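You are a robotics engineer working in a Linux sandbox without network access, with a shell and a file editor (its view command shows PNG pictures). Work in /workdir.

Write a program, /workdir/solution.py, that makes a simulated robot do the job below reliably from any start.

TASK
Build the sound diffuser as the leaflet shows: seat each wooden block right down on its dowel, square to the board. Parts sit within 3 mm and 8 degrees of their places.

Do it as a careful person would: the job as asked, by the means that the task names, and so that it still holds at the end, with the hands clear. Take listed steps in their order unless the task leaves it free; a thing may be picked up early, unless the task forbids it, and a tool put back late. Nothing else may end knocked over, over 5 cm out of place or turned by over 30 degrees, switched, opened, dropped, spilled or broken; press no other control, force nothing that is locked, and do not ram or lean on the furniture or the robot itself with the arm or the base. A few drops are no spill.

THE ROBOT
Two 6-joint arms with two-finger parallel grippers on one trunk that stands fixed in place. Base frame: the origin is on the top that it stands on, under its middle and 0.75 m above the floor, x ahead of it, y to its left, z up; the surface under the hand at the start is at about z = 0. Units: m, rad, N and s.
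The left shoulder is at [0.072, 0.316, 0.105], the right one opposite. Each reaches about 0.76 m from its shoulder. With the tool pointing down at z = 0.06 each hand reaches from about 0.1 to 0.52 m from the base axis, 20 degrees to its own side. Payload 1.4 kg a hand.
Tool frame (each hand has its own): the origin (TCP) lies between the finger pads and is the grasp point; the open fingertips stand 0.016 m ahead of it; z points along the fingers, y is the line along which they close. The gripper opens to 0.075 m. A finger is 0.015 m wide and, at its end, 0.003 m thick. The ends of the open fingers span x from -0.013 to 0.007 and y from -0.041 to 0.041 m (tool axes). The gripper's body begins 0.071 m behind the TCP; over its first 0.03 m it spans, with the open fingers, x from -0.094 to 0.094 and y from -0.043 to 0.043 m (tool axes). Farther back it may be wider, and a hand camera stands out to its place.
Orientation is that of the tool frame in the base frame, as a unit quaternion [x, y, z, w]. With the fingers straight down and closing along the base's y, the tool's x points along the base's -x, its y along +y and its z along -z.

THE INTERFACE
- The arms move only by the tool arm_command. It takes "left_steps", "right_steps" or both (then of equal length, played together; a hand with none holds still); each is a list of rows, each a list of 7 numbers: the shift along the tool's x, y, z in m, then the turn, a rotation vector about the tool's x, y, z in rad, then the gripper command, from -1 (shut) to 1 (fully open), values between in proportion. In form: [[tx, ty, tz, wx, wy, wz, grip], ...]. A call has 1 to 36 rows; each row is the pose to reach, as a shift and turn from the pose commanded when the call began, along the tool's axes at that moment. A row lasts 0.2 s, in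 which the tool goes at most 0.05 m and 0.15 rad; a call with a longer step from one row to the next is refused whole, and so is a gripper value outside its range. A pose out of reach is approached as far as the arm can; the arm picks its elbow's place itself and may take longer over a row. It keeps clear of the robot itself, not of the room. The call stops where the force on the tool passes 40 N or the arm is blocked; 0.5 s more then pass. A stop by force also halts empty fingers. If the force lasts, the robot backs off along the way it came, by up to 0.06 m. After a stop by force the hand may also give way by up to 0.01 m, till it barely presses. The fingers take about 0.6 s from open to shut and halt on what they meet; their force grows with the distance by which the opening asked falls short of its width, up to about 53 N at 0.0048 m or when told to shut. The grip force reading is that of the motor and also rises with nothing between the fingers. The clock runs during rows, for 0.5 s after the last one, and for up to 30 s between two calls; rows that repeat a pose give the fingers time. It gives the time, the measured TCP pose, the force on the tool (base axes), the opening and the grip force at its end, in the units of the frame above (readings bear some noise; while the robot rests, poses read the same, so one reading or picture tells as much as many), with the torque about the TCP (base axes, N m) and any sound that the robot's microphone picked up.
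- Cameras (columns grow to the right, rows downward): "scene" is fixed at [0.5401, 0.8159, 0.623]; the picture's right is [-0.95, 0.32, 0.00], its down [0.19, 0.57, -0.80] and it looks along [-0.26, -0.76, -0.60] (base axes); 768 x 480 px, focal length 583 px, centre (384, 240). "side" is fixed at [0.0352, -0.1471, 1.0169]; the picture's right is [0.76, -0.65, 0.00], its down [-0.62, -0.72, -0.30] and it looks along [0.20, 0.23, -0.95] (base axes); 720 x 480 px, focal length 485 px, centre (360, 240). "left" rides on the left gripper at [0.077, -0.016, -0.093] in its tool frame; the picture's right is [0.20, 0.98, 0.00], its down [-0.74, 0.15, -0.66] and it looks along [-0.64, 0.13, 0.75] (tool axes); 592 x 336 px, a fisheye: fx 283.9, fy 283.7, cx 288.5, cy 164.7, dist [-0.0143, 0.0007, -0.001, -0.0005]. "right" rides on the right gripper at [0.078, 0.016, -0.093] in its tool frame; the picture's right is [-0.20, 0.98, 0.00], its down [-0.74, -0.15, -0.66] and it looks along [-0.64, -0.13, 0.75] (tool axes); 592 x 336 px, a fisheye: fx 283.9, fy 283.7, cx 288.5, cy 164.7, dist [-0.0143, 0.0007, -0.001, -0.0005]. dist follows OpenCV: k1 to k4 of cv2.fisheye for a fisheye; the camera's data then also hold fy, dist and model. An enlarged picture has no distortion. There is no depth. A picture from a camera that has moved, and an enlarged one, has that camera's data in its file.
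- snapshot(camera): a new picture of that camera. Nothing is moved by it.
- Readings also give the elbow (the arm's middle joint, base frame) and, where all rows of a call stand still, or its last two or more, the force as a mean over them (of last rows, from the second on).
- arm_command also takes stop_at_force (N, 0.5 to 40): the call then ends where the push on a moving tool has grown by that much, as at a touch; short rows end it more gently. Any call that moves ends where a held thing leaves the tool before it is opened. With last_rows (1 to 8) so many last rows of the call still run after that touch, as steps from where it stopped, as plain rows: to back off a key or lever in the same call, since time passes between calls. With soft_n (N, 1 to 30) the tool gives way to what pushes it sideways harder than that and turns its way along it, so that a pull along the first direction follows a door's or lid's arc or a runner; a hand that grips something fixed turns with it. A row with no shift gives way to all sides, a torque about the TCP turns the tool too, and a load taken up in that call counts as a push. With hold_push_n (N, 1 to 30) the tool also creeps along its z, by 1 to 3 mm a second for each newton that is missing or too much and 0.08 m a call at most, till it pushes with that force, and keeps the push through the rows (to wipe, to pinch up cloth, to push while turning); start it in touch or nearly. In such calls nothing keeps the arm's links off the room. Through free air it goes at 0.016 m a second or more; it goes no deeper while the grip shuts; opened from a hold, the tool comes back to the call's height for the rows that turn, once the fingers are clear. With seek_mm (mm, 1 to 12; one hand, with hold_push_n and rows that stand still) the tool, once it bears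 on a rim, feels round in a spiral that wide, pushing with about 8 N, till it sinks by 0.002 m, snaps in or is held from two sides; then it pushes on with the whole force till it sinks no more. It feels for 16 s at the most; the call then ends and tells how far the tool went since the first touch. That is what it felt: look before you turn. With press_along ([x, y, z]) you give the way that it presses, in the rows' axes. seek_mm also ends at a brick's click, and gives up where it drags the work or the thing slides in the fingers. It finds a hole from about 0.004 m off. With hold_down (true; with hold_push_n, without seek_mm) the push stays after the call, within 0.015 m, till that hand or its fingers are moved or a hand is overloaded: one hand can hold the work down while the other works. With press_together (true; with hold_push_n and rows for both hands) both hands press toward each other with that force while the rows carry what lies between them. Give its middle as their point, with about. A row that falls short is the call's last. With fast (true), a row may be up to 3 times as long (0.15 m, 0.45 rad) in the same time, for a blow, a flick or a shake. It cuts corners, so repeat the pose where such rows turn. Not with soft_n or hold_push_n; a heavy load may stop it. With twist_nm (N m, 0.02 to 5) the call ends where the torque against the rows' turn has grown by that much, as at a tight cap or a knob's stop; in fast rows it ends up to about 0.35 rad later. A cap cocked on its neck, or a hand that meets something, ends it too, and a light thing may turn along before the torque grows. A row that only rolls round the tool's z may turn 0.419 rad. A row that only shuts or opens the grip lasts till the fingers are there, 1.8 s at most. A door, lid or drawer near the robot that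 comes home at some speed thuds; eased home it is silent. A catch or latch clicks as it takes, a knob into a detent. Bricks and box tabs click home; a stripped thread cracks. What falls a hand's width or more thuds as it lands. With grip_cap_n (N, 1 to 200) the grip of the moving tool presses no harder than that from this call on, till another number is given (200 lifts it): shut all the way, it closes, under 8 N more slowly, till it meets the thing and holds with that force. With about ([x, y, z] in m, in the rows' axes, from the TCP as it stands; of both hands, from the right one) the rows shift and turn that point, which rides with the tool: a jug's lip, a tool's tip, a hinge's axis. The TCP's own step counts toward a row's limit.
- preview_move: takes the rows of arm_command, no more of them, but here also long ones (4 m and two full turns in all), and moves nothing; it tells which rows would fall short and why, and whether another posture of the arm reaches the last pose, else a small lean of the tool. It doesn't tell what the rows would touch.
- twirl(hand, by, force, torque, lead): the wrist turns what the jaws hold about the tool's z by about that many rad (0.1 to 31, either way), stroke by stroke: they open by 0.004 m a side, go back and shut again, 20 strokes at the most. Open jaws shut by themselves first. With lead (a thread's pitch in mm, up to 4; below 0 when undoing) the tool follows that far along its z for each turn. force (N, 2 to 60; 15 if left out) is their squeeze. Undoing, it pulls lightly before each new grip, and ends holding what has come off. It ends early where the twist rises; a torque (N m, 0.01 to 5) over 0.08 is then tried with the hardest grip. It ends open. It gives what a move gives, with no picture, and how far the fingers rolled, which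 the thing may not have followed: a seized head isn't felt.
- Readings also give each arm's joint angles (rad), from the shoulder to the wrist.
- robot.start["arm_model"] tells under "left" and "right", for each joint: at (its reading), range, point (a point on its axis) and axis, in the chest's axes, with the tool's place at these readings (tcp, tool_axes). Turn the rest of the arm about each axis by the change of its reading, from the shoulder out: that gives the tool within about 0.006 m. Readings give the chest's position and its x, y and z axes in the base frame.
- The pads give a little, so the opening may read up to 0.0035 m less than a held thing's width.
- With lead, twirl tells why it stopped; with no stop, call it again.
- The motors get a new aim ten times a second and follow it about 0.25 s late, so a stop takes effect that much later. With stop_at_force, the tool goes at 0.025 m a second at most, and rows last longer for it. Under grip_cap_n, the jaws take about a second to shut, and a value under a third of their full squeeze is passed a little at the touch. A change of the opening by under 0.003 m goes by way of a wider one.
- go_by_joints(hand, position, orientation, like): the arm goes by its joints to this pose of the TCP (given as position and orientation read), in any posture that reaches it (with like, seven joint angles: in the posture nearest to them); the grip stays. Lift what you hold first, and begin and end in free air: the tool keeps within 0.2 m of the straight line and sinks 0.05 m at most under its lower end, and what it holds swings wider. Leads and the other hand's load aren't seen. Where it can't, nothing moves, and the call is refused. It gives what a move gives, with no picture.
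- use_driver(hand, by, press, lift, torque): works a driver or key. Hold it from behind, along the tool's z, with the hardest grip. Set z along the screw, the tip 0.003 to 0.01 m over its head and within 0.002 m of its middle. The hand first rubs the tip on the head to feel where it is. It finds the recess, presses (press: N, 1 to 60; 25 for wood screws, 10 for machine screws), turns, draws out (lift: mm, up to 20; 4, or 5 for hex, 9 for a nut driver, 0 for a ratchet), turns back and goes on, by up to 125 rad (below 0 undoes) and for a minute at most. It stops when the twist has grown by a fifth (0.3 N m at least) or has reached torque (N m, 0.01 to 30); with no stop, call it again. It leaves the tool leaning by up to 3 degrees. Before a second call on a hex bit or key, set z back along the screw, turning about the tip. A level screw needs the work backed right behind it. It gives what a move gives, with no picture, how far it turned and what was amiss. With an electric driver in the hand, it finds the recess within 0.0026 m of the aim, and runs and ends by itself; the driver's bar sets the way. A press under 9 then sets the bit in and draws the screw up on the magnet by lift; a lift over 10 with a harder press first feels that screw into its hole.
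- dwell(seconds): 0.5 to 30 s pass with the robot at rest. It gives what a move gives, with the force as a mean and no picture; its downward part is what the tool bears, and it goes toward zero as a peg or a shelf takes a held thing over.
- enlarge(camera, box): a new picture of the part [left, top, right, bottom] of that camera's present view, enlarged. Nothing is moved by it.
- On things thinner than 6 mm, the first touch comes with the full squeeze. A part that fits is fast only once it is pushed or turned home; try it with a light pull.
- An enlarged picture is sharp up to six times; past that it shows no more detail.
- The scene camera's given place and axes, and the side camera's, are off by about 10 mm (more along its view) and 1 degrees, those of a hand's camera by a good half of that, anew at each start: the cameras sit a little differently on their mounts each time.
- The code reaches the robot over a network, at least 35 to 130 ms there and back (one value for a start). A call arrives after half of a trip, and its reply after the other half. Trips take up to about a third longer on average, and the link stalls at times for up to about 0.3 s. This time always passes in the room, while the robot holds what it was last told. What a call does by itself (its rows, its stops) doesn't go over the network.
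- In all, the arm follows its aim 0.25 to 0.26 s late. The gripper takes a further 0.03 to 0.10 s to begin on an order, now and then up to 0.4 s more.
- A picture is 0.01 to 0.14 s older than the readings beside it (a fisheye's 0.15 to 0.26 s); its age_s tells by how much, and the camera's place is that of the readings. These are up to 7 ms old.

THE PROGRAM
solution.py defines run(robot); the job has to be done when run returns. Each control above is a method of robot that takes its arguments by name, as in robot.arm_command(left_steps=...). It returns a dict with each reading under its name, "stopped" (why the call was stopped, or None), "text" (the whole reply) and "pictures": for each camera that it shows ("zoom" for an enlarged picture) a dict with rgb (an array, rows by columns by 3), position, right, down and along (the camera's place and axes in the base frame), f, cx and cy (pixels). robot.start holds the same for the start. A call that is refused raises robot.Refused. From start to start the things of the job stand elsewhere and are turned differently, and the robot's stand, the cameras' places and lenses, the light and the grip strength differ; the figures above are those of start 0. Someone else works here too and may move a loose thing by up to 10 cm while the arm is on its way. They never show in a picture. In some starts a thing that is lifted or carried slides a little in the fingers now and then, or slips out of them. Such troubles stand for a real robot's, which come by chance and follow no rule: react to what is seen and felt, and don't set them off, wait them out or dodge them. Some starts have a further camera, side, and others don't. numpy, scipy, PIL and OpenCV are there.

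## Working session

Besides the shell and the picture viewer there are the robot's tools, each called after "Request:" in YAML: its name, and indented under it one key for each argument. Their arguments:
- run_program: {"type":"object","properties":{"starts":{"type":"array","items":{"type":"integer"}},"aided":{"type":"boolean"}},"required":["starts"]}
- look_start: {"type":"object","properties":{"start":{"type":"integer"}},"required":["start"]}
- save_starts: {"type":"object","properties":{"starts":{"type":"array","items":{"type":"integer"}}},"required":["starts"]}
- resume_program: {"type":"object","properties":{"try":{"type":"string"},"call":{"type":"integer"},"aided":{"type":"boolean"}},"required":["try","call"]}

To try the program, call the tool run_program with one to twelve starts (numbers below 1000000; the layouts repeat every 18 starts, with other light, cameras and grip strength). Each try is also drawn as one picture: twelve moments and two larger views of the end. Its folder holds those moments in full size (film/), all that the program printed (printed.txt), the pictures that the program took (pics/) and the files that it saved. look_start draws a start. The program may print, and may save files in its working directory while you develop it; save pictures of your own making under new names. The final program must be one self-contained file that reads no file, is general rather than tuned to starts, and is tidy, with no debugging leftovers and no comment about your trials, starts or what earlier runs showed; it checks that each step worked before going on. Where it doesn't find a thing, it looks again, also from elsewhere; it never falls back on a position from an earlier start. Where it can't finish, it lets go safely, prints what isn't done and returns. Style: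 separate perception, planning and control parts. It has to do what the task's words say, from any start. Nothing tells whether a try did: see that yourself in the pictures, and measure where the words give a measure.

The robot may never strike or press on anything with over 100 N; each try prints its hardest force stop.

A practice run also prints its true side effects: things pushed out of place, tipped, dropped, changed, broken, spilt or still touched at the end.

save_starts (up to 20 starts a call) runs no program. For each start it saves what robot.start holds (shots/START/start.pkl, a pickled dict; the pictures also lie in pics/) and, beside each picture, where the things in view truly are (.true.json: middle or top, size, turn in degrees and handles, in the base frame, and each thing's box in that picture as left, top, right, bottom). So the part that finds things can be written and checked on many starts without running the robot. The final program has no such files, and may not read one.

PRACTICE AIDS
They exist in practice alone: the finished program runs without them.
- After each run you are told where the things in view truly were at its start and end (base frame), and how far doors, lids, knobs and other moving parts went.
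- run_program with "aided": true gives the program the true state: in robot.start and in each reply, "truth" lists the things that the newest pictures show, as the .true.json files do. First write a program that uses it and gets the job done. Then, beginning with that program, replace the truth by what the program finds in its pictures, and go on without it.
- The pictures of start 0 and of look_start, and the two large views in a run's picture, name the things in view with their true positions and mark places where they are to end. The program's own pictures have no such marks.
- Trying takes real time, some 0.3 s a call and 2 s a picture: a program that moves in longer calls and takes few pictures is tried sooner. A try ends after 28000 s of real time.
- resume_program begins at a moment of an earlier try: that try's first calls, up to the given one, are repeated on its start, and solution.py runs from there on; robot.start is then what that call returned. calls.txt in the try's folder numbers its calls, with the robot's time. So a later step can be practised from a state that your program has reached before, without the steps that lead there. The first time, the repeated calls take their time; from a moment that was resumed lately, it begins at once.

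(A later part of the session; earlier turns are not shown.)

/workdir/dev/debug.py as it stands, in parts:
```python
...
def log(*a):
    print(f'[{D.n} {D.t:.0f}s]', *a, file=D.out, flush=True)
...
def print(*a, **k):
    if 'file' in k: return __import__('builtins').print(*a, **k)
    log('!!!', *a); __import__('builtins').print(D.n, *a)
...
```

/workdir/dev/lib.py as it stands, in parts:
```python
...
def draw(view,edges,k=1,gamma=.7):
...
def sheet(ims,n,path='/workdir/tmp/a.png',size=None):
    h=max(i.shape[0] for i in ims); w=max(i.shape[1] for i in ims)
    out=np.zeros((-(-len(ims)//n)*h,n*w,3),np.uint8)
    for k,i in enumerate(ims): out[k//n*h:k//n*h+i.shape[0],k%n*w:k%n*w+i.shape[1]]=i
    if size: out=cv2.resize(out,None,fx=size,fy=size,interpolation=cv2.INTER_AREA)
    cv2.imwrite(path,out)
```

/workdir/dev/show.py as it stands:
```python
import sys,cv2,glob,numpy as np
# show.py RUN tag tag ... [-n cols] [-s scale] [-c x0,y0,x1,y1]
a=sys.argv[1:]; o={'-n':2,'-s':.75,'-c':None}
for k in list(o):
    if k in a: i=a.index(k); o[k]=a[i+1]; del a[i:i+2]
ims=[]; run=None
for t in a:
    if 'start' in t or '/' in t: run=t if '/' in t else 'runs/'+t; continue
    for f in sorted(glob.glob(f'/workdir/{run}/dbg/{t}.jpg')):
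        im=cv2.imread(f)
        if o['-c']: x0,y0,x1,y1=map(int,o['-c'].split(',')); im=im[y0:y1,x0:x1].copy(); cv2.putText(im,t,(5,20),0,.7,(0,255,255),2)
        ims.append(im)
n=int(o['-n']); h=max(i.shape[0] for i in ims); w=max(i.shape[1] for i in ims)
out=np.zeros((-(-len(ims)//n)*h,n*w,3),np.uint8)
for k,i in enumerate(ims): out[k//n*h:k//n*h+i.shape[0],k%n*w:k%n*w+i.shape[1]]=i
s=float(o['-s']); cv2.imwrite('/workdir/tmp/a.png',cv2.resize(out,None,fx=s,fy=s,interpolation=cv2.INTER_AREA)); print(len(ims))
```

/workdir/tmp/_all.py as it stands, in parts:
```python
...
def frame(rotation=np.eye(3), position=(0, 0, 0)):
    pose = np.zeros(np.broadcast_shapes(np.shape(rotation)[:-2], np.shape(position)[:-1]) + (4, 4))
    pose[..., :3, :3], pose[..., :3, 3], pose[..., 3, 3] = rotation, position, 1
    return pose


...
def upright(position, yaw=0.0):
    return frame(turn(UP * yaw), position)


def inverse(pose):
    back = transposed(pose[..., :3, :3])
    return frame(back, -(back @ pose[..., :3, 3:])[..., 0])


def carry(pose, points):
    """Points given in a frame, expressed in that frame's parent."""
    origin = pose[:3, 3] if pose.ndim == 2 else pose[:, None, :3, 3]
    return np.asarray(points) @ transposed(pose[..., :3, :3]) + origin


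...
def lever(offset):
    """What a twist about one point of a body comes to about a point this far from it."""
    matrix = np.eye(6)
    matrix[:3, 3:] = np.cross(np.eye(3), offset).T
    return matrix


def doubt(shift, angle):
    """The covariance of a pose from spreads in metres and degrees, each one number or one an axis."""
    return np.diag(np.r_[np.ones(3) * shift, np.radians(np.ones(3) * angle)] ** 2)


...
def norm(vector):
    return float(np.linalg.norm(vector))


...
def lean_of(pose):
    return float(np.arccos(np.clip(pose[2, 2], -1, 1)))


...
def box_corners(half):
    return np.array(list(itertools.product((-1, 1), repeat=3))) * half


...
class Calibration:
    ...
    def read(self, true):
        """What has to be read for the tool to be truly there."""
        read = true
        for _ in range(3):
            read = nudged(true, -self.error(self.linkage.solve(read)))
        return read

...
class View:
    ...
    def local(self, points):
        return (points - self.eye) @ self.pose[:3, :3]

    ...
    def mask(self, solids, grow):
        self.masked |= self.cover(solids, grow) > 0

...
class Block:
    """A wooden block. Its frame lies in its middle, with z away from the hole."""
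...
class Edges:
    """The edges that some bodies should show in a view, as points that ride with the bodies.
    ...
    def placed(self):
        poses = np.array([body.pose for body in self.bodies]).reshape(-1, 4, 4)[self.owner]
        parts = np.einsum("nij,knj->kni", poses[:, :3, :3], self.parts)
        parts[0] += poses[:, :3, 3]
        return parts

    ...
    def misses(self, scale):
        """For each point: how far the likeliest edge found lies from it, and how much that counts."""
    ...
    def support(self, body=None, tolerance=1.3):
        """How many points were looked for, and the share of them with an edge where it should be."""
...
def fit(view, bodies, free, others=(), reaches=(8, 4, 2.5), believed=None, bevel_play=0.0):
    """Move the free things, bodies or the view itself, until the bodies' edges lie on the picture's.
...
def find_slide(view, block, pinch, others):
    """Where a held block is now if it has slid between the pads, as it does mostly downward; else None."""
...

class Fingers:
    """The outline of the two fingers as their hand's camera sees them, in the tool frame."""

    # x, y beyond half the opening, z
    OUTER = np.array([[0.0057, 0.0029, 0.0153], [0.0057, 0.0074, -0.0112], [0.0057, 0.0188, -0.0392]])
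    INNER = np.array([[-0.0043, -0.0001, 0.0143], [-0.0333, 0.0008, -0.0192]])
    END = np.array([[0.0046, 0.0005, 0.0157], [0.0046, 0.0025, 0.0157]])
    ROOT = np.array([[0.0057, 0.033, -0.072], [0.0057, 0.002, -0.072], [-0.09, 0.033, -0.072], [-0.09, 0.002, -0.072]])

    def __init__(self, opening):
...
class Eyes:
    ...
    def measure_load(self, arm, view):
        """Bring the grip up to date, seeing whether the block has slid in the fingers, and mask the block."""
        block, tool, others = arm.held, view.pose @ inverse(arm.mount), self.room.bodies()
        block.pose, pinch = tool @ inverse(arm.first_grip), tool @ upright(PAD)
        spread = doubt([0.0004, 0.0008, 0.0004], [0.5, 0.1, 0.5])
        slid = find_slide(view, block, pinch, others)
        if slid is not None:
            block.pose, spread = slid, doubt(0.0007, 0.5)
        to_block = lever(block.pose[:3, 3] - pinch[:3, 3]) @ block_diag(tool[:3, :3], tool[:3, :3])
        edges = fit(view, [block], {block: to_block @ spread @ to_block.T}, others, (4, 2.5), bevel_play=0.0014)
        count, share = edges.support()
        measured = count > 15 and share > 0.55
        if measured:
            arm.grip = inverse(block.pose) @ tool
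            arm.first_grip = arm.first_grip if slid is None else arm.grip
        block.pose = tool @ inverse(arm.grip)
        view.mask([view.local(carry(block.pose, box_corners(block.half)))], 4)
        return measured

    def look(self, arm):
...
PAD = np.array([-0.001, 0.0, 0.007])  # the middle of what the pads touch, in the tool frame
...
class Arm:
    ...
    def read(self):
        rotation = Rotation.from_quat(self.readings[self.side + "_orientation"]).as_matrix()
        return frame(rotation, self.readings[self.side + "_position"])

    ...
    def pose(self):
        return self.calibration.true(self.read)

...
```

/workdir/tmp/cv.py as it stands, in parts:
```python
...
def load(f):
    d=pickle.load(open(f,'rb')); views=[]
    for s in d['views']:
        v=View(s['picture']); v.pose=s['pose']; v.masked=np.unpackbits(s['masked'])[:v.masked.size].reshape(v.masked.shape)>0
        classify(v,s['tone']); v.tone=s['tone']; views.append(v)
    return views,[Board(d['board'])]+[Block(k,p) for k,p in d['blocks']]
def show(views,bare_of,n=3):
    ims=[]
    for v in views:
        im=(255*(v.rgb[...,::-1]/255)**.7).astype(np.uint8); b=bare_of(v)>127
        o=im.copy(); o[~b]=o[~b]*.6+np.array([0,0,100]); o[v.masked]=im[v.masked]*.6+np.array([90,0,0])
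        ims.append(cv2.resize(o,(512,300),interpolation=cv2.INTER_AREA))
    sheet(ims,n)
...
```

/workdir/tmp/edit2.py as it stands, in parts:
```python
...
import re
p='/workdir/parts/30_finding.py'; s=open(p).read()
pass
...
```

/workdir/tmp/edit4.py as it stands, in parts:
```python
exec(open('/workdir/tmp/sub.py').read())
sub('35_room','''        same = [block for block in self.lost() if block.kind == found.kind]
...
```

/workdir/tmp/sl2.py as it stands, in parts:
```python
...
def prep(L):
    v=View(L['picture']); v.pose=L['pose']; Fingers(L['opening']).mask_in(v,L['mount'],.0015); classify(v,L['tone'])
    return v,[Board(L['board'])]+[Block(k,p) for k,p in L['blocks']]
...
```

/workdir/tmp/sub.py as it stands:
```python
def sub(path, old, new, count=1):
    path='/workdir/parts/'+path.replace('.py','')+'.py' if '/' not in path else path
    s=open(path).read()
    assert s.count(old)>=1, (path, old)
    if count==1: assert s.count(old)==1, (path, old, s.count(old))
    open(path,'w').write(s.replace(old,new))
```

```bash
cd /workdir && grep -n "" runs/027_start80/log.txt | sed 's/np.float64//g' | cut -c1-200 | sed -n 28,60p; python3 dev/show.py 027_start80 117 118 119 122 126 023_start57 14[0-6] -n 3 -s .55 -c 250,60,950,560
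```

```text
28:[99 204s]    load True 54 0.76 change [ 0.  -0.  -0.2 -0.  -0.   0. ] vs plan [-0.1 -0.2 -0.8  0.  -0.2 -0. ]
29:[99 204s] look l ok moved [-0.5 -1.   0.1  0.   0.  -0.2] short@(2, 2) [ 0.5 -0.1 20.8] [ 0.1  0.  -0.2] 
30:[103 208s]    load True 55 0.75 change [ 0.  0. -0.  0. -0. -0.] vs plan [-0.1 -0.2 -0.9  0.1 -0.2 -0.1]
31:[103 208s] look l ok moved [ 0.   0.1  0.1 -0.  -0.  -0. ] short@(2, 2) [ 0.1  0.2 20.7] [0.1 0.2 0.1] 
32:[108 215s] look l ok moved [ 0.3  0.6 -0.2  0.   0.   0.1]  
33:[108 215s] --- SEATED short@(2, 2) [ 0.2 -0.1 -0. ] [ 0.  -0.   0.1]
34:[109 217s] === TAKE left short [178.5 285.9   0. ] [-0.   0.  31.9] tilt 20  to (3, 0) strain 3.2 heading 90
35:[112 221s] look l ok moved [-0.2  0.1  0.2  0.1 -0.  -0.2]  
36:[114 224s] look l ok moved [ 0.1  0.4 -0.6  0.  -0.1  0.1]  
37:[116 226s] look l ok moved [ 0.3  0.1 -0.3 -0.  -0.1  0.1]  
38:[118 228s]    load True 49 0.98 change [ 0.3 -0.3 -0.2  0.3 -0.  -0.5] vs plan [-0.2 -0.3 -0.1  0.2  0.2 -0.4]
39:[118 228s] look l ok moved [-0.  -0.3 -0.  -0.  -0.  -0. ] short [177.7 286.7   0.3] [-0.1  0.1 32.6] 
40:[119 230s] --- seat [array([ 0. ,  0. , 35.7]), array([ 0. ,  0. , 20.7]), array([ 0. ,  0. , 20.7])]
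41:[121 234s]    truth short wooden block [305. 193.  67.] yaw 1.0 tilt 1
42:[122 234s]    load True 46 0.87 change [-7.2 -0.1 13.1  0.2  0.2 -0.3] vs plan [-7.4 -0.4 13.   0.4  0.4 -0.7]
43:[122 234s] look l ok moved [-0.8  0.5 -0.  -0.1  0.   0.1] short@(3, 0) [-1.5  2.8 18.7] [ 0.4 -0.   0.2] 
44:[126 239s]    load True 46 0.85 change [-0.  -0.   0.   0.1  0.  -0.1] vs plan [-7.4 -0.4 13.   0.5  0.4 -0.8]
45:[126 239s] look l ok moved [-0.  -0.  -0.1 -0.   0.   0. ] short@(3, 0) [-0.2 -0.2 20.4] [0.1 0.1 0.1] 
46:[131 247s] look l ok moved [-0.2 -0.8  0.  -0.   0.  -0.1]  lost:['short']
47:[131 247s] --- SEATED short@(3, 0) [-0.  0.  0.] [ 0.  0. -0.]
48:[134 247s] look l ok moved [-0.1 -0.2  0.  -0.  -0.  -0. ]  lost:['short']
49:[137 251s] look l ok moved [0.1 0.3 0.6 0.1 0.  0.1]  lost:['short']
50:[140 254s] look l ok moved [ 0.5  0.  -0.  -0.1  0.1  0.1]  lost:['short']
51:[143 258s] look l ok moved [-0.6 -0.6 -0.1  0.  -0.1 -0.1]  lost:['short']
52:[147 263s] find_strayed short 6 views 10s (array([302.2, 182.2,  42.5]), [0.04, 0.62, -0.78], 'rests', np.False_, [(0.7), (0.54), (0.25), (0.68), (0.7), (0.69)], [-1.0, -0.55, -0.64, -0.59, -1.0, -
53:[147 263s]    way up short 1.00 FLIPPED
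54:[147 263s] === TAKE right short@(3, 0) [-0.2 -4.  12.7] [ -2.6 -35.6  -4.3] tilt 8 FALLEN z [-0.04, -0.62, 0.78] goal z [0.0, 0.0, 1.0] to [200. -70.] strain 0.1 heading 180
55:[151 289s] look r ok moved [ 0.5  0.2 -2.1 -0.2 -0.1  0.1]  
56:[153 291s] look r ok moved [ 0.1 -0.1 -0.2 -0.  -0.1 -0. ]  
57:[155 293s] look r ok moved [-0.1  0.3  0.6  0.1 -0.   0.1]  
58:[158 296s]    load True 60 0.57 change [-0.1 -0.1 -0.4 -0.  -0.   0. ] vs plan [ 0.3 -0.1 -0.4 -0.7  0.  -0.4]
59:[158 296s] look r ok moved [-1.8  0.6 -0.3 -0.   0.1  0.1] short@(3, 0) [ 0.  -4.6 12.7] [ -2.  -35.6  -3.9] 
60:[161 303s]    truth short wooden block [264.  83. 110.] yaw 29.0 tilt 34
5
```

View /workdir/tmp/a.png

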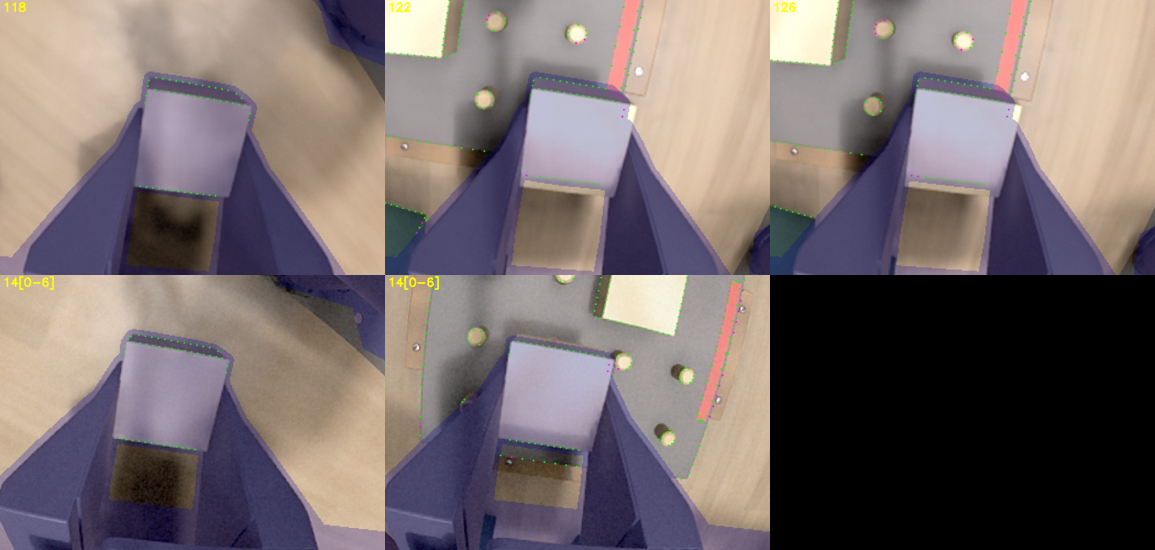

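```bash
cd /workdir && cat > tmp/bear.py <<'EOF'
import sys; sys.path.insert(0,'/workdir/dev')
from lib import *
import re
rows=[]
for run in sorted(glob.glob('/workdir/runs/02[2-7]_*')):
    if not os.path.exists(run+'/rec.pkl'): continue
    s,rec=pickle.load(open(run+'/rec.pkl','rb'))
    for l in open(run+'/log.txt'):
        m=re.match(r'\[(\d+) .*--- SEATED (\w+)',l)
        if not m: continue
        n=int(m[1]); k=n-1
        while not (rec[k][0]=='arm_command' and 'stop_at_force' in rec[k][1]): k-=1
        name,a,r=rec[k]; side='left' if 'left_steps' in a else 'right'
        j=k-1
        while side+'_position' not in rec[j][2]: j-=1
        p=rec[j][2]; T=frame(Rotation.from_quat(p[side+'_orientation']).as_matrix(),p[side+'_position'])
        want=carry(T,np.array(a[side+'_steps'][-1][:3])); got=np.array(r[side+'_position'])
        rows.append((os.path.basename(run),n,m[2],(got-want)[2]*1000,(want-T[:3,3])[2]*1000,r[side+'_force'][2]-p[side+'_force'][2],bool(r['stopped'])))
x=np.array([r[3] for r in rows]); print(len(x),np.percentile(x,[0,1,5,25,50,75,95,99,100]))
f=np.array([r[5] for r in rows]); print(np.percentile(f,[0,1,5,25,50,75,95,99,100]), np.mean([r[6] for r in rows]))
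for r in sorted(rows,key=lambda r:r[3])[:16]: print(r[:3],np.round(r[3:6],1),r[6])
EOF
python3 tmp/bear.py
```

```text
352 [2.506 2.655 2.865 3.055 3.218 3.401 3.81  4.045 4.909]
[-3.     0.951  2.465  5.7    7.7    9.2   11.    12.696 14.6  ] 0.014204545454545454
('022_start48', 223, 'medium') [  2.5 -24.3   6.6] False
('022_start68', 121, 'short') [  2.6 -25.2  11. ] False
('025_start52', 486, 'long') [  2.6 -25.    7.8] False
('023_start53', 663, 'long') [  2.7 -25.2  10.7] False
('023_start55', 351, 'medium') [  2.7 -24.8   5.7] False
('023_start48', 274, 'medium') [  2.7 -25.4   9.7] False
('025_start40', 77, 'short') [  2.7 -25.1   8.6] False
('023_start53', 443, 'long') [  2.7 -25.9  10.1] False
('027_start72', 207, 'medium') [  2.7 -24.7   8.3] False
('023_start55', 102, 'short') [  2.8 -24.1   9.1] False
('027_start85', 178, 'short') [  2.8 -24.    4.5] False
('022_start68', 451, 'long') [  2.8 -24.9   6.4] False
('025_start46', 299, 'medium') [  2.8 -25.1   9. ] False
('025_start46', 174, 'short') [  2.8 -24.4  10.6] False
('027_start83', 266, 'medium') [  2.8 -23.8  10.8] False
('022_start68', 775, 'longest') [  2.8 -24.6   2.3] False
```

```bash
cd /workdir && cat > tmp/sl4.py <<'EOF'
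import sys; sys.path.insert(0,'/workdir/tmp')
from sl2 import *
data=pickle.load(open('/workdir/tmp/sl2.pkl','rb'))
ims=[]
for run,n in [('027_start80',122),('023_start57',146),('027_start75',128),('025_start38',183)]:
    L=[L for L in data if L['run']==run and L['n']==n][0]
    v,o=prep(L)
    b=Block(L['kind'],L['tool']@inverse(L['first']))
    e=Edges(v,[b],o)
    ims.append(draw(v,[],3,1)[200:700,620:1180])
    ims.append(draw(v,e,3,1)[200:700,620:1180])
    w=np.maximum(v.colours[b.kind],v.colours['dark'])
    ims.append(cv2.cvtColor(cv2.resize(w.astype(np.uint8),None,fx=3,fy=3),cv2.COLOR_GRAY2BGR)[200:700,620:1180])
sheet(ims,3,size=.8)
EOF
python3 tmp/sl4.py
```

```text
(no output)
```

View /workdir/tmp/a.png

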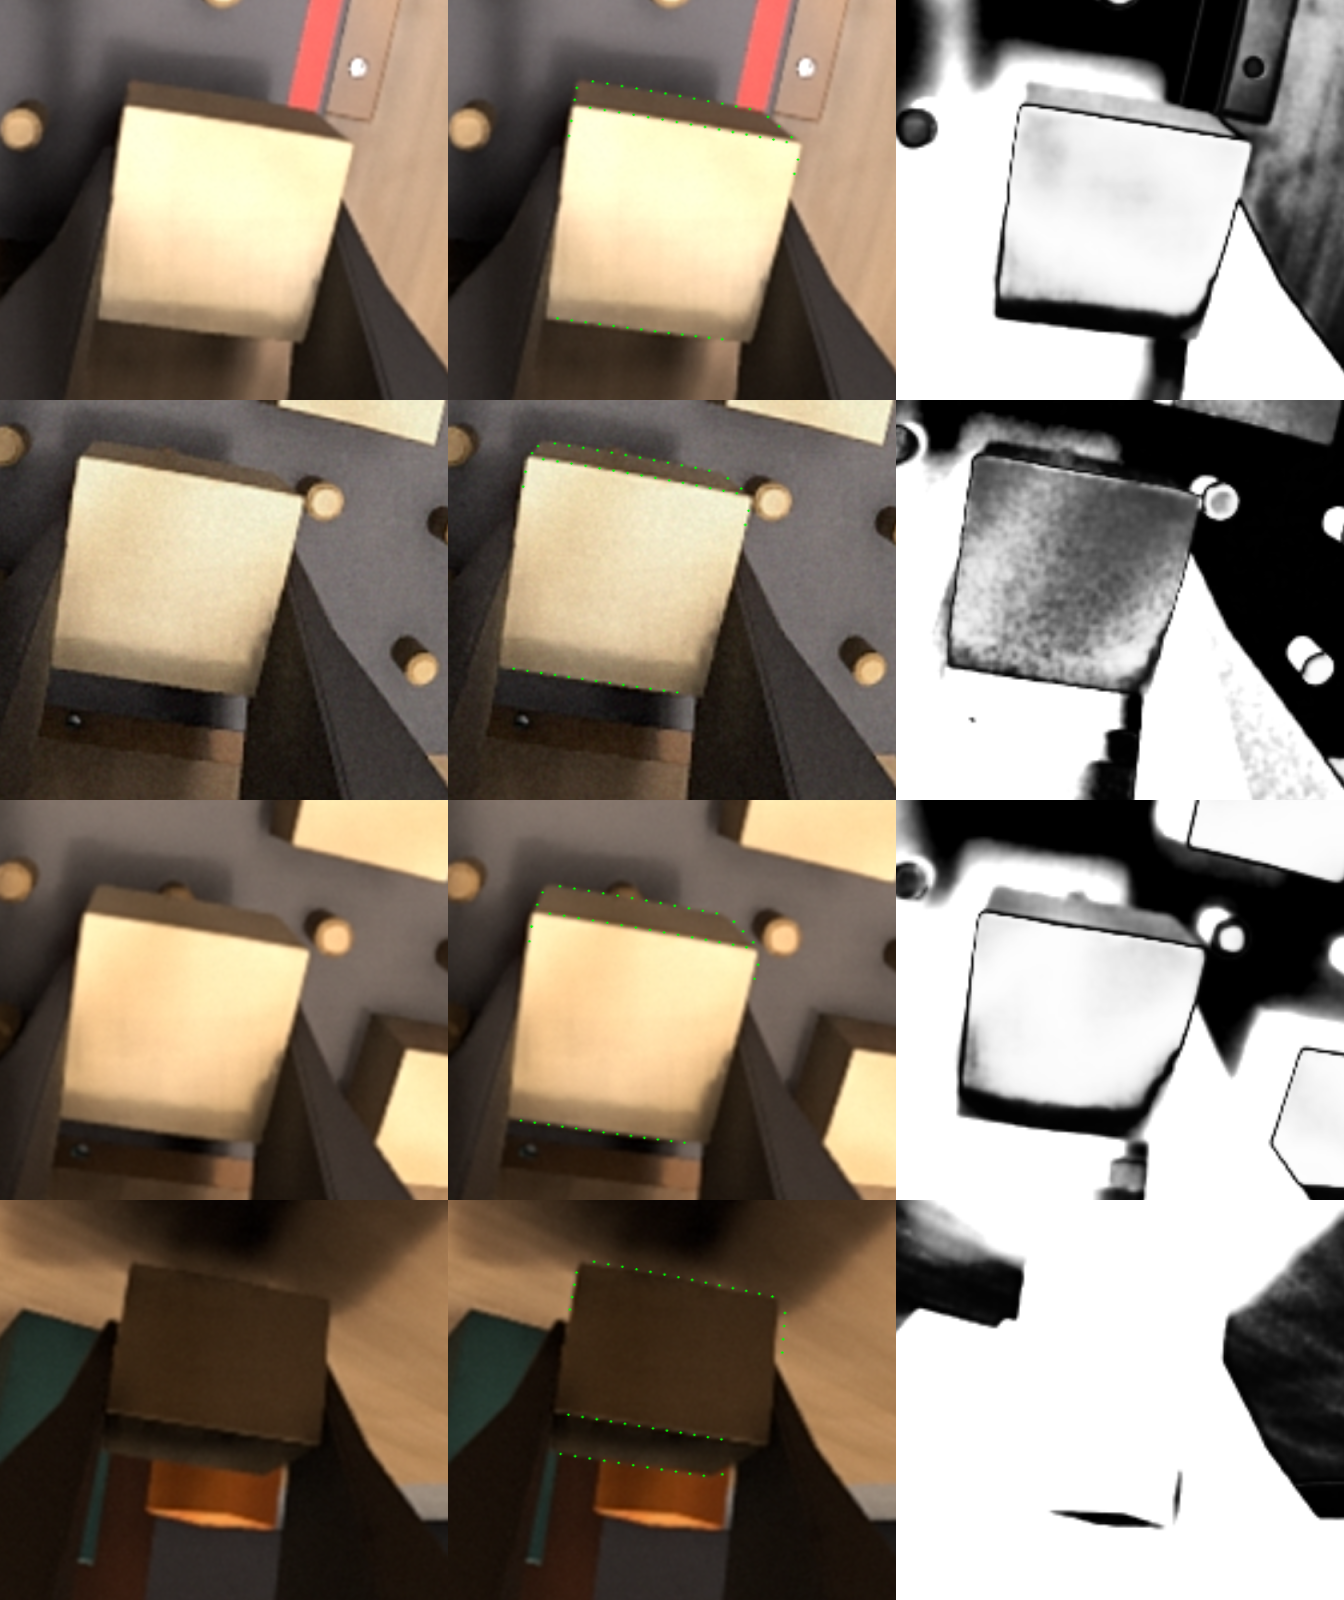

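```bash
cd /workdir && cat > tmp/sl5.py <<'EOF'
import sys; sys.path.insert(0,'/workdir/tmp')
from sl2 import *
data=pickle.load(open('/workdir/tmp/sl2.pkl','rb'))
def one(L,v,others,p,spread):
    tool=L['tool']; pinch=tool@upright(PAD); b=Block(L['kind'],p)
    to=lever(b.pose[:3,3]-pinch[:3,3])@block_diag(tool[:3,:3],tool[:3,:3])
    e=fit(v,[b],{b:to@spread@to.T},others,(4,2.5),bevel_play=.0014)
    c,s=e.support()
    _,g,w=e.misses(1.3); ok=(abs(g)<1.3)&(w>0); ac=np.abs(e.placed()[1]@pinch[:3,1])>.7
    return dict(c=c,s=s,sa=ok[ac].mean() if ac.any() else 0,na=int(ac.sum()),w=w.mean(),wa=w[ac].mean() if ac.any() else 0,err=np.abs(b.pose[:3,3]-L['true']).max()*1000,dt=np.degrees(lean_of(b.pose))-L['ttilt'],foot=b.foot)
out=[]
for L in data[int(sys.argv[1])::2]:
    v,o=prep(L); tool=L['tool']; pinch=tool@upright(PAD); b=Block(L['kind'],tool@inverse(L['first']))
    p=find_slide(v,b,pinch,o)
    if p is None: continue
    a=one(L,v,o,b.pose,doubt([0.0004, 0.0008, 0.0004], [0.5, 0.1, 0.5])); s=one(L,v,o,p,doubt(.0007,.5))
    if L['ttilt']>25 and L['ttilt']<70: continue
    f=lambda r:'n%2d s%.2f sa%.2f w%.2f wa%.2f err%4.1f dt%4.1f'%(r['c'],r['s'],r['sa'],r['w'],r['wa'],r['err'],r['dt'])
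    print('%.2f'%a['sa'],L['run'][1:].replace('start',''),L['n'],L['kind'][:5],'T' if L['ttilt']<45 else 'L','|',f(a),'|',f(s),'| d%.1f'%(1000*norm(a['foot']-s['foot'])))
EOF
python3 tmp/sl5.py 0 > tmp/o0.txt 2>&1 & python3 tmp/sl5.py 1 > tmp/o1.txt 2>&1; wait; cat tmp/o0.txt tmp/o1.txt | sort -r | cut -c6- | awk '{split($NF,a,"d"); if (a[2]>1.2) print}'
```

```text
27_80 122 short T | n48 s0.98 sa1.00 w0.85 wa0.84 err 0.4 dt-0.6 | n46 s0.87 sa0.97 w0.74 wa0.81 err15.4 dt-0.6 | d15.2
27_75 123 short T | n48 s0.98 sa1.00 w0.91 wa0.93 err 0.7 dt 0.0 | n49 s0.94 sa1.00 w0.85 wa0.92 err 1.9 dt 0.3 | d1.7
25_53 64 short T | n46 s0.93 sa1.00 w0.80 wa0.90 err 0.6 dt 0.0 | n46 s0.91 sa1.00 w0.73 wa0.82 err 1.3 dt 1.8 | d1.8
23_57 146 short T | n48 s0.96 sa0.97 w0.86 wa0.88 err 0.7 dt-0.7 | n33 s0.94 sa1.00 w0.85 wa0.92 err 2.6 dt 6.5 | d4.8
27_75 128 short T | n48 s0.94 sa0.95 w0.85 wa0.88 err 1.0 dt-0.6 | n31 s0.90 sa0.96 w0.72 wa0.80 err 4.4 dt 8.5 | d6.8
26_31 767 short T | n52 s0.90 sa0.93 w0.64 wa0.63 err 1.1 dt-1.7 | n52 s0.96 sa1.00 w0.88 wa0.96 err 1.2 dt 1.9 | d2.0
26_33 386 short T | n39 s0.82 sa0.82 w0.72 wa0.72 err 0.3 dt 0.4 | n39 s0.77 sa0.82 w0.61 wa0.64 err 1.9 dt 6.3 | d3.9
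23_55 160 short T | n54 s0.81 sa0.76 w0.69 wa0.63 err 0.3 dt-1.7 | n53 s0.94 sa0.93 w0.77 wa0.73 err 1.1 dt 1.3 | d1.4
27_86 92 short T | n47 s0.79 sa0.75 w0.61 wa0.60 err 1.1 dt 0.1 | n47 s0.83 sa0.82 w0.66 wa0.66 err 1.2 dt 3.3 | d1.4
22_68 202 short L | n47 s0.74 sa0.69 w0.60 wa0.56 err 1.1 dt 0.1 | n46 s0.67 sa0.58 w0.50 wa0.41 err 2.9 dt-2.9 | d3.4
27_77 154 mediu T | n59 s0.80 sa0.67 w0.64 wa0.50 err 1.2 dt-0.3 | n59 s0.98 sa0.97 w0.93 wa0.94 err 0.5 dt-0.2 | d1.7
22_46 640 longe L | n62 s0.69 sa0.67 w0.45 wa0.52 err 0.4 dt 1.1 | n46 s0.61 sa0.77 w0.41 wa0.59 err 3.4 dt 4.8 | d7.4
23_55 262 mediu L | n44 s0.77 sa0.65 w0.64 wa0.44 err 1.3 dt-0.0 | n59 s0.66 sa0.55 w0.52 wa0.39 err 2.7 dt 2.6 | d1.7
25_46 629 long L | n39 s0.77 sa0.61 w0.72 wa0.55 err 0.4 dt-0.0 | n53 s0.60 sa0.43 w0.51 wa0.34 err 2.6 dt-0.1 | d2.8
23_51 646 long T | n61 s0.80 sa0.60 w0.74 wa0.59 err 0.8 dt-0.8 | n63 s1.00 sa1.00 w0.95 wa0.98 err 0.5 dt 0.8 | d1.7
23_56 803 longe T | n58 s0.71 sa0.54 w0.64 wa0.51 err 4.6 dt-1.7 | n56 s0.96 sa1.00 w0.85 wa0.76 err 1.6 dt 0.9 | d6.8
22_68 612 long L | n41 s0.73 sa0.54 w0.64 wa0.43 err 1.8 dt 0.0 | n43 s0.77 sa0.62 w0.63 wa0.45 err 2.2 dt-0.1 | d2.4
27_86 171 mediu T | n59 s0.66 sa0.49 w0.54 wa0.34 err 2.4 dt-1.9 | n60 s0.98 sa1.00 w0.92 wa0.97 err 0.8 dt 0.5 | d2.6
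22_45 505 long T | n70 s0.56 sa0.49 w0.40 wa0.32 err 2.4 dt-1.5 | n63 s0.86 sa1.00 w0.69 wa0.87 err 0.7 dt 1.6 | d5.0
27_75 132 short T | n31 s0.48 sa0.48 w0.47 wa0.48 err 4.4 dt-9.9 | n29 s0.93 sa1.00 w0.86 wa0.97 err 9.0 dt-9.8 | d10.6
22_68 399 long T | n46 s0.52 sa0.48 w0.41 wa0.42 err 2.2 dt-2.4 | n47 s0.98 sa0.97 w0.93 wa0.91 err 0.6 dt 0.6 | d5.7
23_55 307 mediu T | n56 s0.46 sa0.45 w0.38 wa0.34 err 3.0 dt-6.5 | n56 s0.95 sa1.00 w0.86 wa0.98 err 0.3 dt 1.0 | d7.3
27_83 256 mediu T | n66 s0.58 sa0.41 w0.47 wa0.32 err15.0 dt-3.1 | n73 s1.00 sa1.00 w0.93 wa0.97 err 0.8 dt 0.6 | d15.5
25_53 712 long T | n67 s0.73 sa0.40 w0.47 wa0.20 err 3.6 dt-0.4 | n63 s1.00 sa1.00 w0.88 wa0.95 err 0.6 dt 0.9 | d4.9
26_35 473 long T | n67 s0.67 sa0.38 w0.58 wa0.36 err 1.6 dt-2.4 | n70 s1.00 sa1.00 w0.95 wa0.94 err 1.0 dt 0.5 | d3.8
22_68 618 long T | n43 s0.63 sa0.38 w0.55 wa0.37 err 1.6 dt 0.7 | n41 s0.98 sa0.96 w0.94 wa0.94 err 1.6 dt 0.6 | d2.4
25_48 668 long L | n72 s0.47 sa0.36 w0.42 wa0.34 err 8.5 dt 0.0 | n54 s0.48 sa0.48 w0.43 wa0.42 err 8.7 dt-9.6 | d15.1
22_68 504 long L | n57 s0.40 sa0.34 w0.27 wa0.19 err 4.2 dt-0.4 | n61 s0.89 sa0.92 w0.80 wa0.84 err 1.7 dt 0.3 | d5.8
22_45 699 longe T | n74 s0.69 sa0.33 w0.48 wa0.15 err 3.6 dt-1.6 | n77 s0.96 sa0.97 w0.87 wa0.86 err 0.9 dt 0.5 | d4.9
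23_55 267 mediu T | n61 s0.48 sa0.28 w0.38 wa0.27 err 2.3 dt-0.1 | n37 s0.24 sa0.17 w0.21 wa0.17 err13.9 dt 0.6 | d13.4
25_48 672 long L | n71 s0.39 sa0.27 w0.26 wa0.19 err 8.7 dt-0.4 | n71 s0.66 sa0.88 w0.49 wa0.71 err 5.0 dt-5.6 | d9.9
25_45 600 long T | n66 s0.71 sa0.27 w0.62 wa0.12 err16.3 dt-0.4 | n56 s0.95 sa0.82 w0.91 wa0.77 err 1.7 dt-0.5 | d16.3
25_46 635 long T | n54 s0.48 sa0.26 w0.40 wa0.25 err 2.2 dt-0.2 | n39 s0.90 sa0.83 w0.83 wa0.80 err 0.2 dt-0.5 | d2.6
26_33 164 short L | n46 s0.41 sa0.23 w0.31 wa0.13 err 5.7 dt-2.2 | n48 s0.94 sa0.91 w0.84 wa0.83 err 0.5 dt-2.1 | d6.2
23_55 289 mediu T | n67 s0.51 sa0.23 w0.34 wa0.10 err 5.7 dt-0.7 | n68 s0.91 sa1.00 w0.84 wa0.97 err 0.6 dt-0.7 | d5.9
22_68 508 long L | n64 s0.41 sa0.22 w0.34 wa0.18 err 1.9 dt 2.9 | n61 s0.95 sa0.92 w0.86 wa0.83 err 0.9 dt-0.8 | d1.3
23_53 184 mediu T | n67 s0.43 sa0.21 w0.31 wa0.09 err18.3 dt-2.9 | n76 s0.70 sa0.67 w0.58 wa0.63 err 1.2 dt 1.1 | d17.6
22_45 578 longe T | n63 s0.40 sa0.18 w0.30 wa0.08 err11.3 dt-14.6 | n66 s0.68 sa0.67 w0.49 wa0.42 err 8.8 dt-14.0 | d17.1
27_83 97 short T | n55 s0.35 sa0.15 w0.27 wa0.08 err 3.5 dt-0.6 | n56 s0.96 sa1.00 w0.92 wa0.97 err 0.2 dt-0.7 | d3.3
26_31 851 short T | n55 s0.16 sa0.15 w0.11 wa0.09 err 2.2 dt-15.2 | n55 s0.36 sa0.33 w0.30 wa0.29 err 5.4 dt-15.3 | d3.3
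27_83 422 long T | n68 s0.46 sa0.14 w0.32 wa0.07 err 5.1 dt-1.4 | n60 s1.00 sa1.00 w0.91 wa0.98 err 0.6 dt 1.4 | d6.8
25_53 170 short T | n54 s0.17 sa0.09 w0.11 wa0.03 err 6.6 dt-0.6 | n54 s1.00 sa1.00 w0.93 wa0.95 err 0.4 dt-0.4 | d6.8
27_83 425 long T | n47 s0.45 sa0.08 w0.34 wa0.06 err 4.8 dt-1.8 | n50 s0.86 sa1.00 w0.71 wa0.85 err 0.6 dt-1.1 | d5.1
25_45 789 longe T | n63 s0.63 sa0.08 w0.49 wa0.05 err 4.7 dt-2.7 | n61 s1.00 sa1.00 w0.87 wa0.78 err 1.4 dt-0.2 | d6.5
23_55 877 longe T | n71 s0.61 sa0.07 w0.48 wa0.02 err 3.2 dt 0.3 | n70 s0.96 sa1.00 w0.87 wa0.98 err 1.5 dt 0.6 | d4.8
26_31 857 short T | n54 s0.15 sa0.05 w0.12 wa0.02 err 2.1 dt-17.4 | n55 s0.38 sa0.33 w0.32 wa0.29 err 5.1 dt-17.5 | d3.2
23_55 765 longe L | n77 s0.23 sa0.05 w0.18 wa0.02 err16.7 dt 0.0 | n79 s0.57 sa0.68 w0.50 wa0.63 err12.4 dt-8.8 | d21.3
22_68 226 short T | n45 s0.27 sa0.03 w0.25 wa0.01 err 4.6 dt-0.6 | n47 s1.00 sa1.00 w0.85 wa0.80 err 0.5 dt-0.5 | d4.5
23_56 320 mediu T | n62 s0.35 sa0.00 w0.34 wa0.00 err 3.8 dt-0.6 | n63 s1.00 sa1.00 w0.95 wa0.98 err 0.4 dt-0.4 | d3.7
23_53 157 short T | n48 s0.25 sa0.00 w0.26 wa0.03 err 4.8 dt 0.4 | n49 s1.00 sa1.00 w0.97 wa0.98 err 0.9 dt 0.3 | d5.8
```

```bash
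cd /workdir && grep -n "measure_load" parts/*.py && cat > tmp/edit5.py <<'EOF'
exec(open('/workdir/tmp/sub.py').read())
sub('37_eyes','''        spread = doubt([0.0004, 0.0008, 0.0004], [0.5, 0.1, 0.5])
        slid = find_slide(view, block, pinch, others)
        if slid is not None:
            block.pose, spread = slid, doubt(0.0007, 0.5)
        to_block = lever(block.pose[:3, 3] - pinch[:3, 3]) @ block_diag(tool[:3, :3], tool[:3, :3])
        edges = fit(view, [block], {block: to_block @ spread @ to_block.T}, others, (4, 2.5), bevel_play=0.0014)
        count, share = edges.support()
        measured = count > 15 and share > 0.55
        if measured:
            arm.grip = inverse(block.pose) @ tool
            arm.first_grip = arm.first_grip if slid is None else arm.grip
        block.pose = tool @ inverse(arm.grip)
        view.mask([view.local(carry(block.pose, box_corners(block.half)))], 4)
        return measured
''','''        slid = find_slide(view, block, pinch, others)
        share = fit_held(view, block, pinch, doubt([0.0004, 0.0008, 0.0004], [0.5, 0.1, 0.5]), others)
        if share > 0.55:
            arm.grip = inverse(block.pose) @ tool
        if slid is not None:
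            block.pose = slid
            if fit_held(view, block, pinch, doubt(0.0007, 0.5), others) > max(share + 0.1, 0.55):
                arm.first_grip = arm.grip = inverse(block.pose) @ tool
        block.pose = tool @ inverse(arm.grip)
        view.mask([view.local(carry(block.pose, box_corners(block.half)))], 4)
''')
sub('30_finding','''class Fingers:
''','''def fit_held(view, block, pinch, spread, others):
    """Fit a held block, given its doubt in the frame of the pinch. Gives the share of its edges that show."""
    to_block = lever(block.pose[:3, 3] - pinch[:3, 3]) @ block_diag(pinch[:3, :3], pinch[:3, :3])
    edges = fit(view, [block], {block: to_block @ spread @ to_block.T}, others, (4, 2.5), bevel_play=0.0014)
    count, share = edges.support()
    return share if count > 15 else 0.0


class Fingers:
''')
EOF
python3 tmp/edit5.py && grep -n "find_strayed\|!!!\|SWEEP\|INSPECTED\|lost:" runs/027_*/log.txt | sed 's/np.float64//g; s/runs\/027_//; s/\/log.txt//' | cut -c1-150 | grep -v "look . ok" 
```

```text
parts/37_eyes.py:69:    def measure_load(self, arm, view):
parts/37_eyes.py:93:            self.measure_load(arm, view)
start72:207:[409 678s] !!! All thirteen blocks are seated.
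start75:71:[172 326s] !!! the short block does not go onto its dowel
start75:273:[541 908s] !!! All thirteen blocks are seated.
start77:204:[413 703s] !!! All thirteen blocks are seated.
start80:52:[147 263s] find_strayed short 6 views 10s (array([302.2, 182.2,  42.5]), [0.04, 0.62, -0.78], 'rests', np.False_, [(0.7), (0.54), (0.25), (
start80:234:[472 788s] !!! All thirteen blocks are seated.
start83:42:[111 223s] !!! there is no free way for the left arm
start83:48:[115 223s] !!! there is no free way for the left arm
start83:138:[284 500s] !!! the long block left the left hand
start83:143:[304 531s] find_strayed long 6 views 14s (array([434.8, 221.3,  29.3]), [-0.04, -0.97, 0.24], 'rests', np.False_, [(0.19), (0.61), (0.49),
start83:277:[558 955s] !!! All thirteen blocks are seated.
start84:202:[411 712s] !!! All thirteen blocks are seated.
start85:9:[61 112s] !!! there is no free way for the left arm
start85:28:[92 192s] !!! the left hand did not get to the short block: out of reach
start85:34:[100 204s] !!! there is no free way for the right arm
start85:55:[129 244s] !!! there is no free way for the right arm
start85:241:[452 739s] !!! All thirteen blocks are seated.
start86:123:[249 450s] !!! the long block left the left hand
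start86:128:[269 487s] find_strayed long 6 views 19s (array([490.8,  58.6,  31.5]), [-0.59, -0.78, 0.19], 'rests', np.False_, [(0.63), (0.61), (0.57),
start86:248:[487 876s] !!! All thirteen blocks are seated.
```

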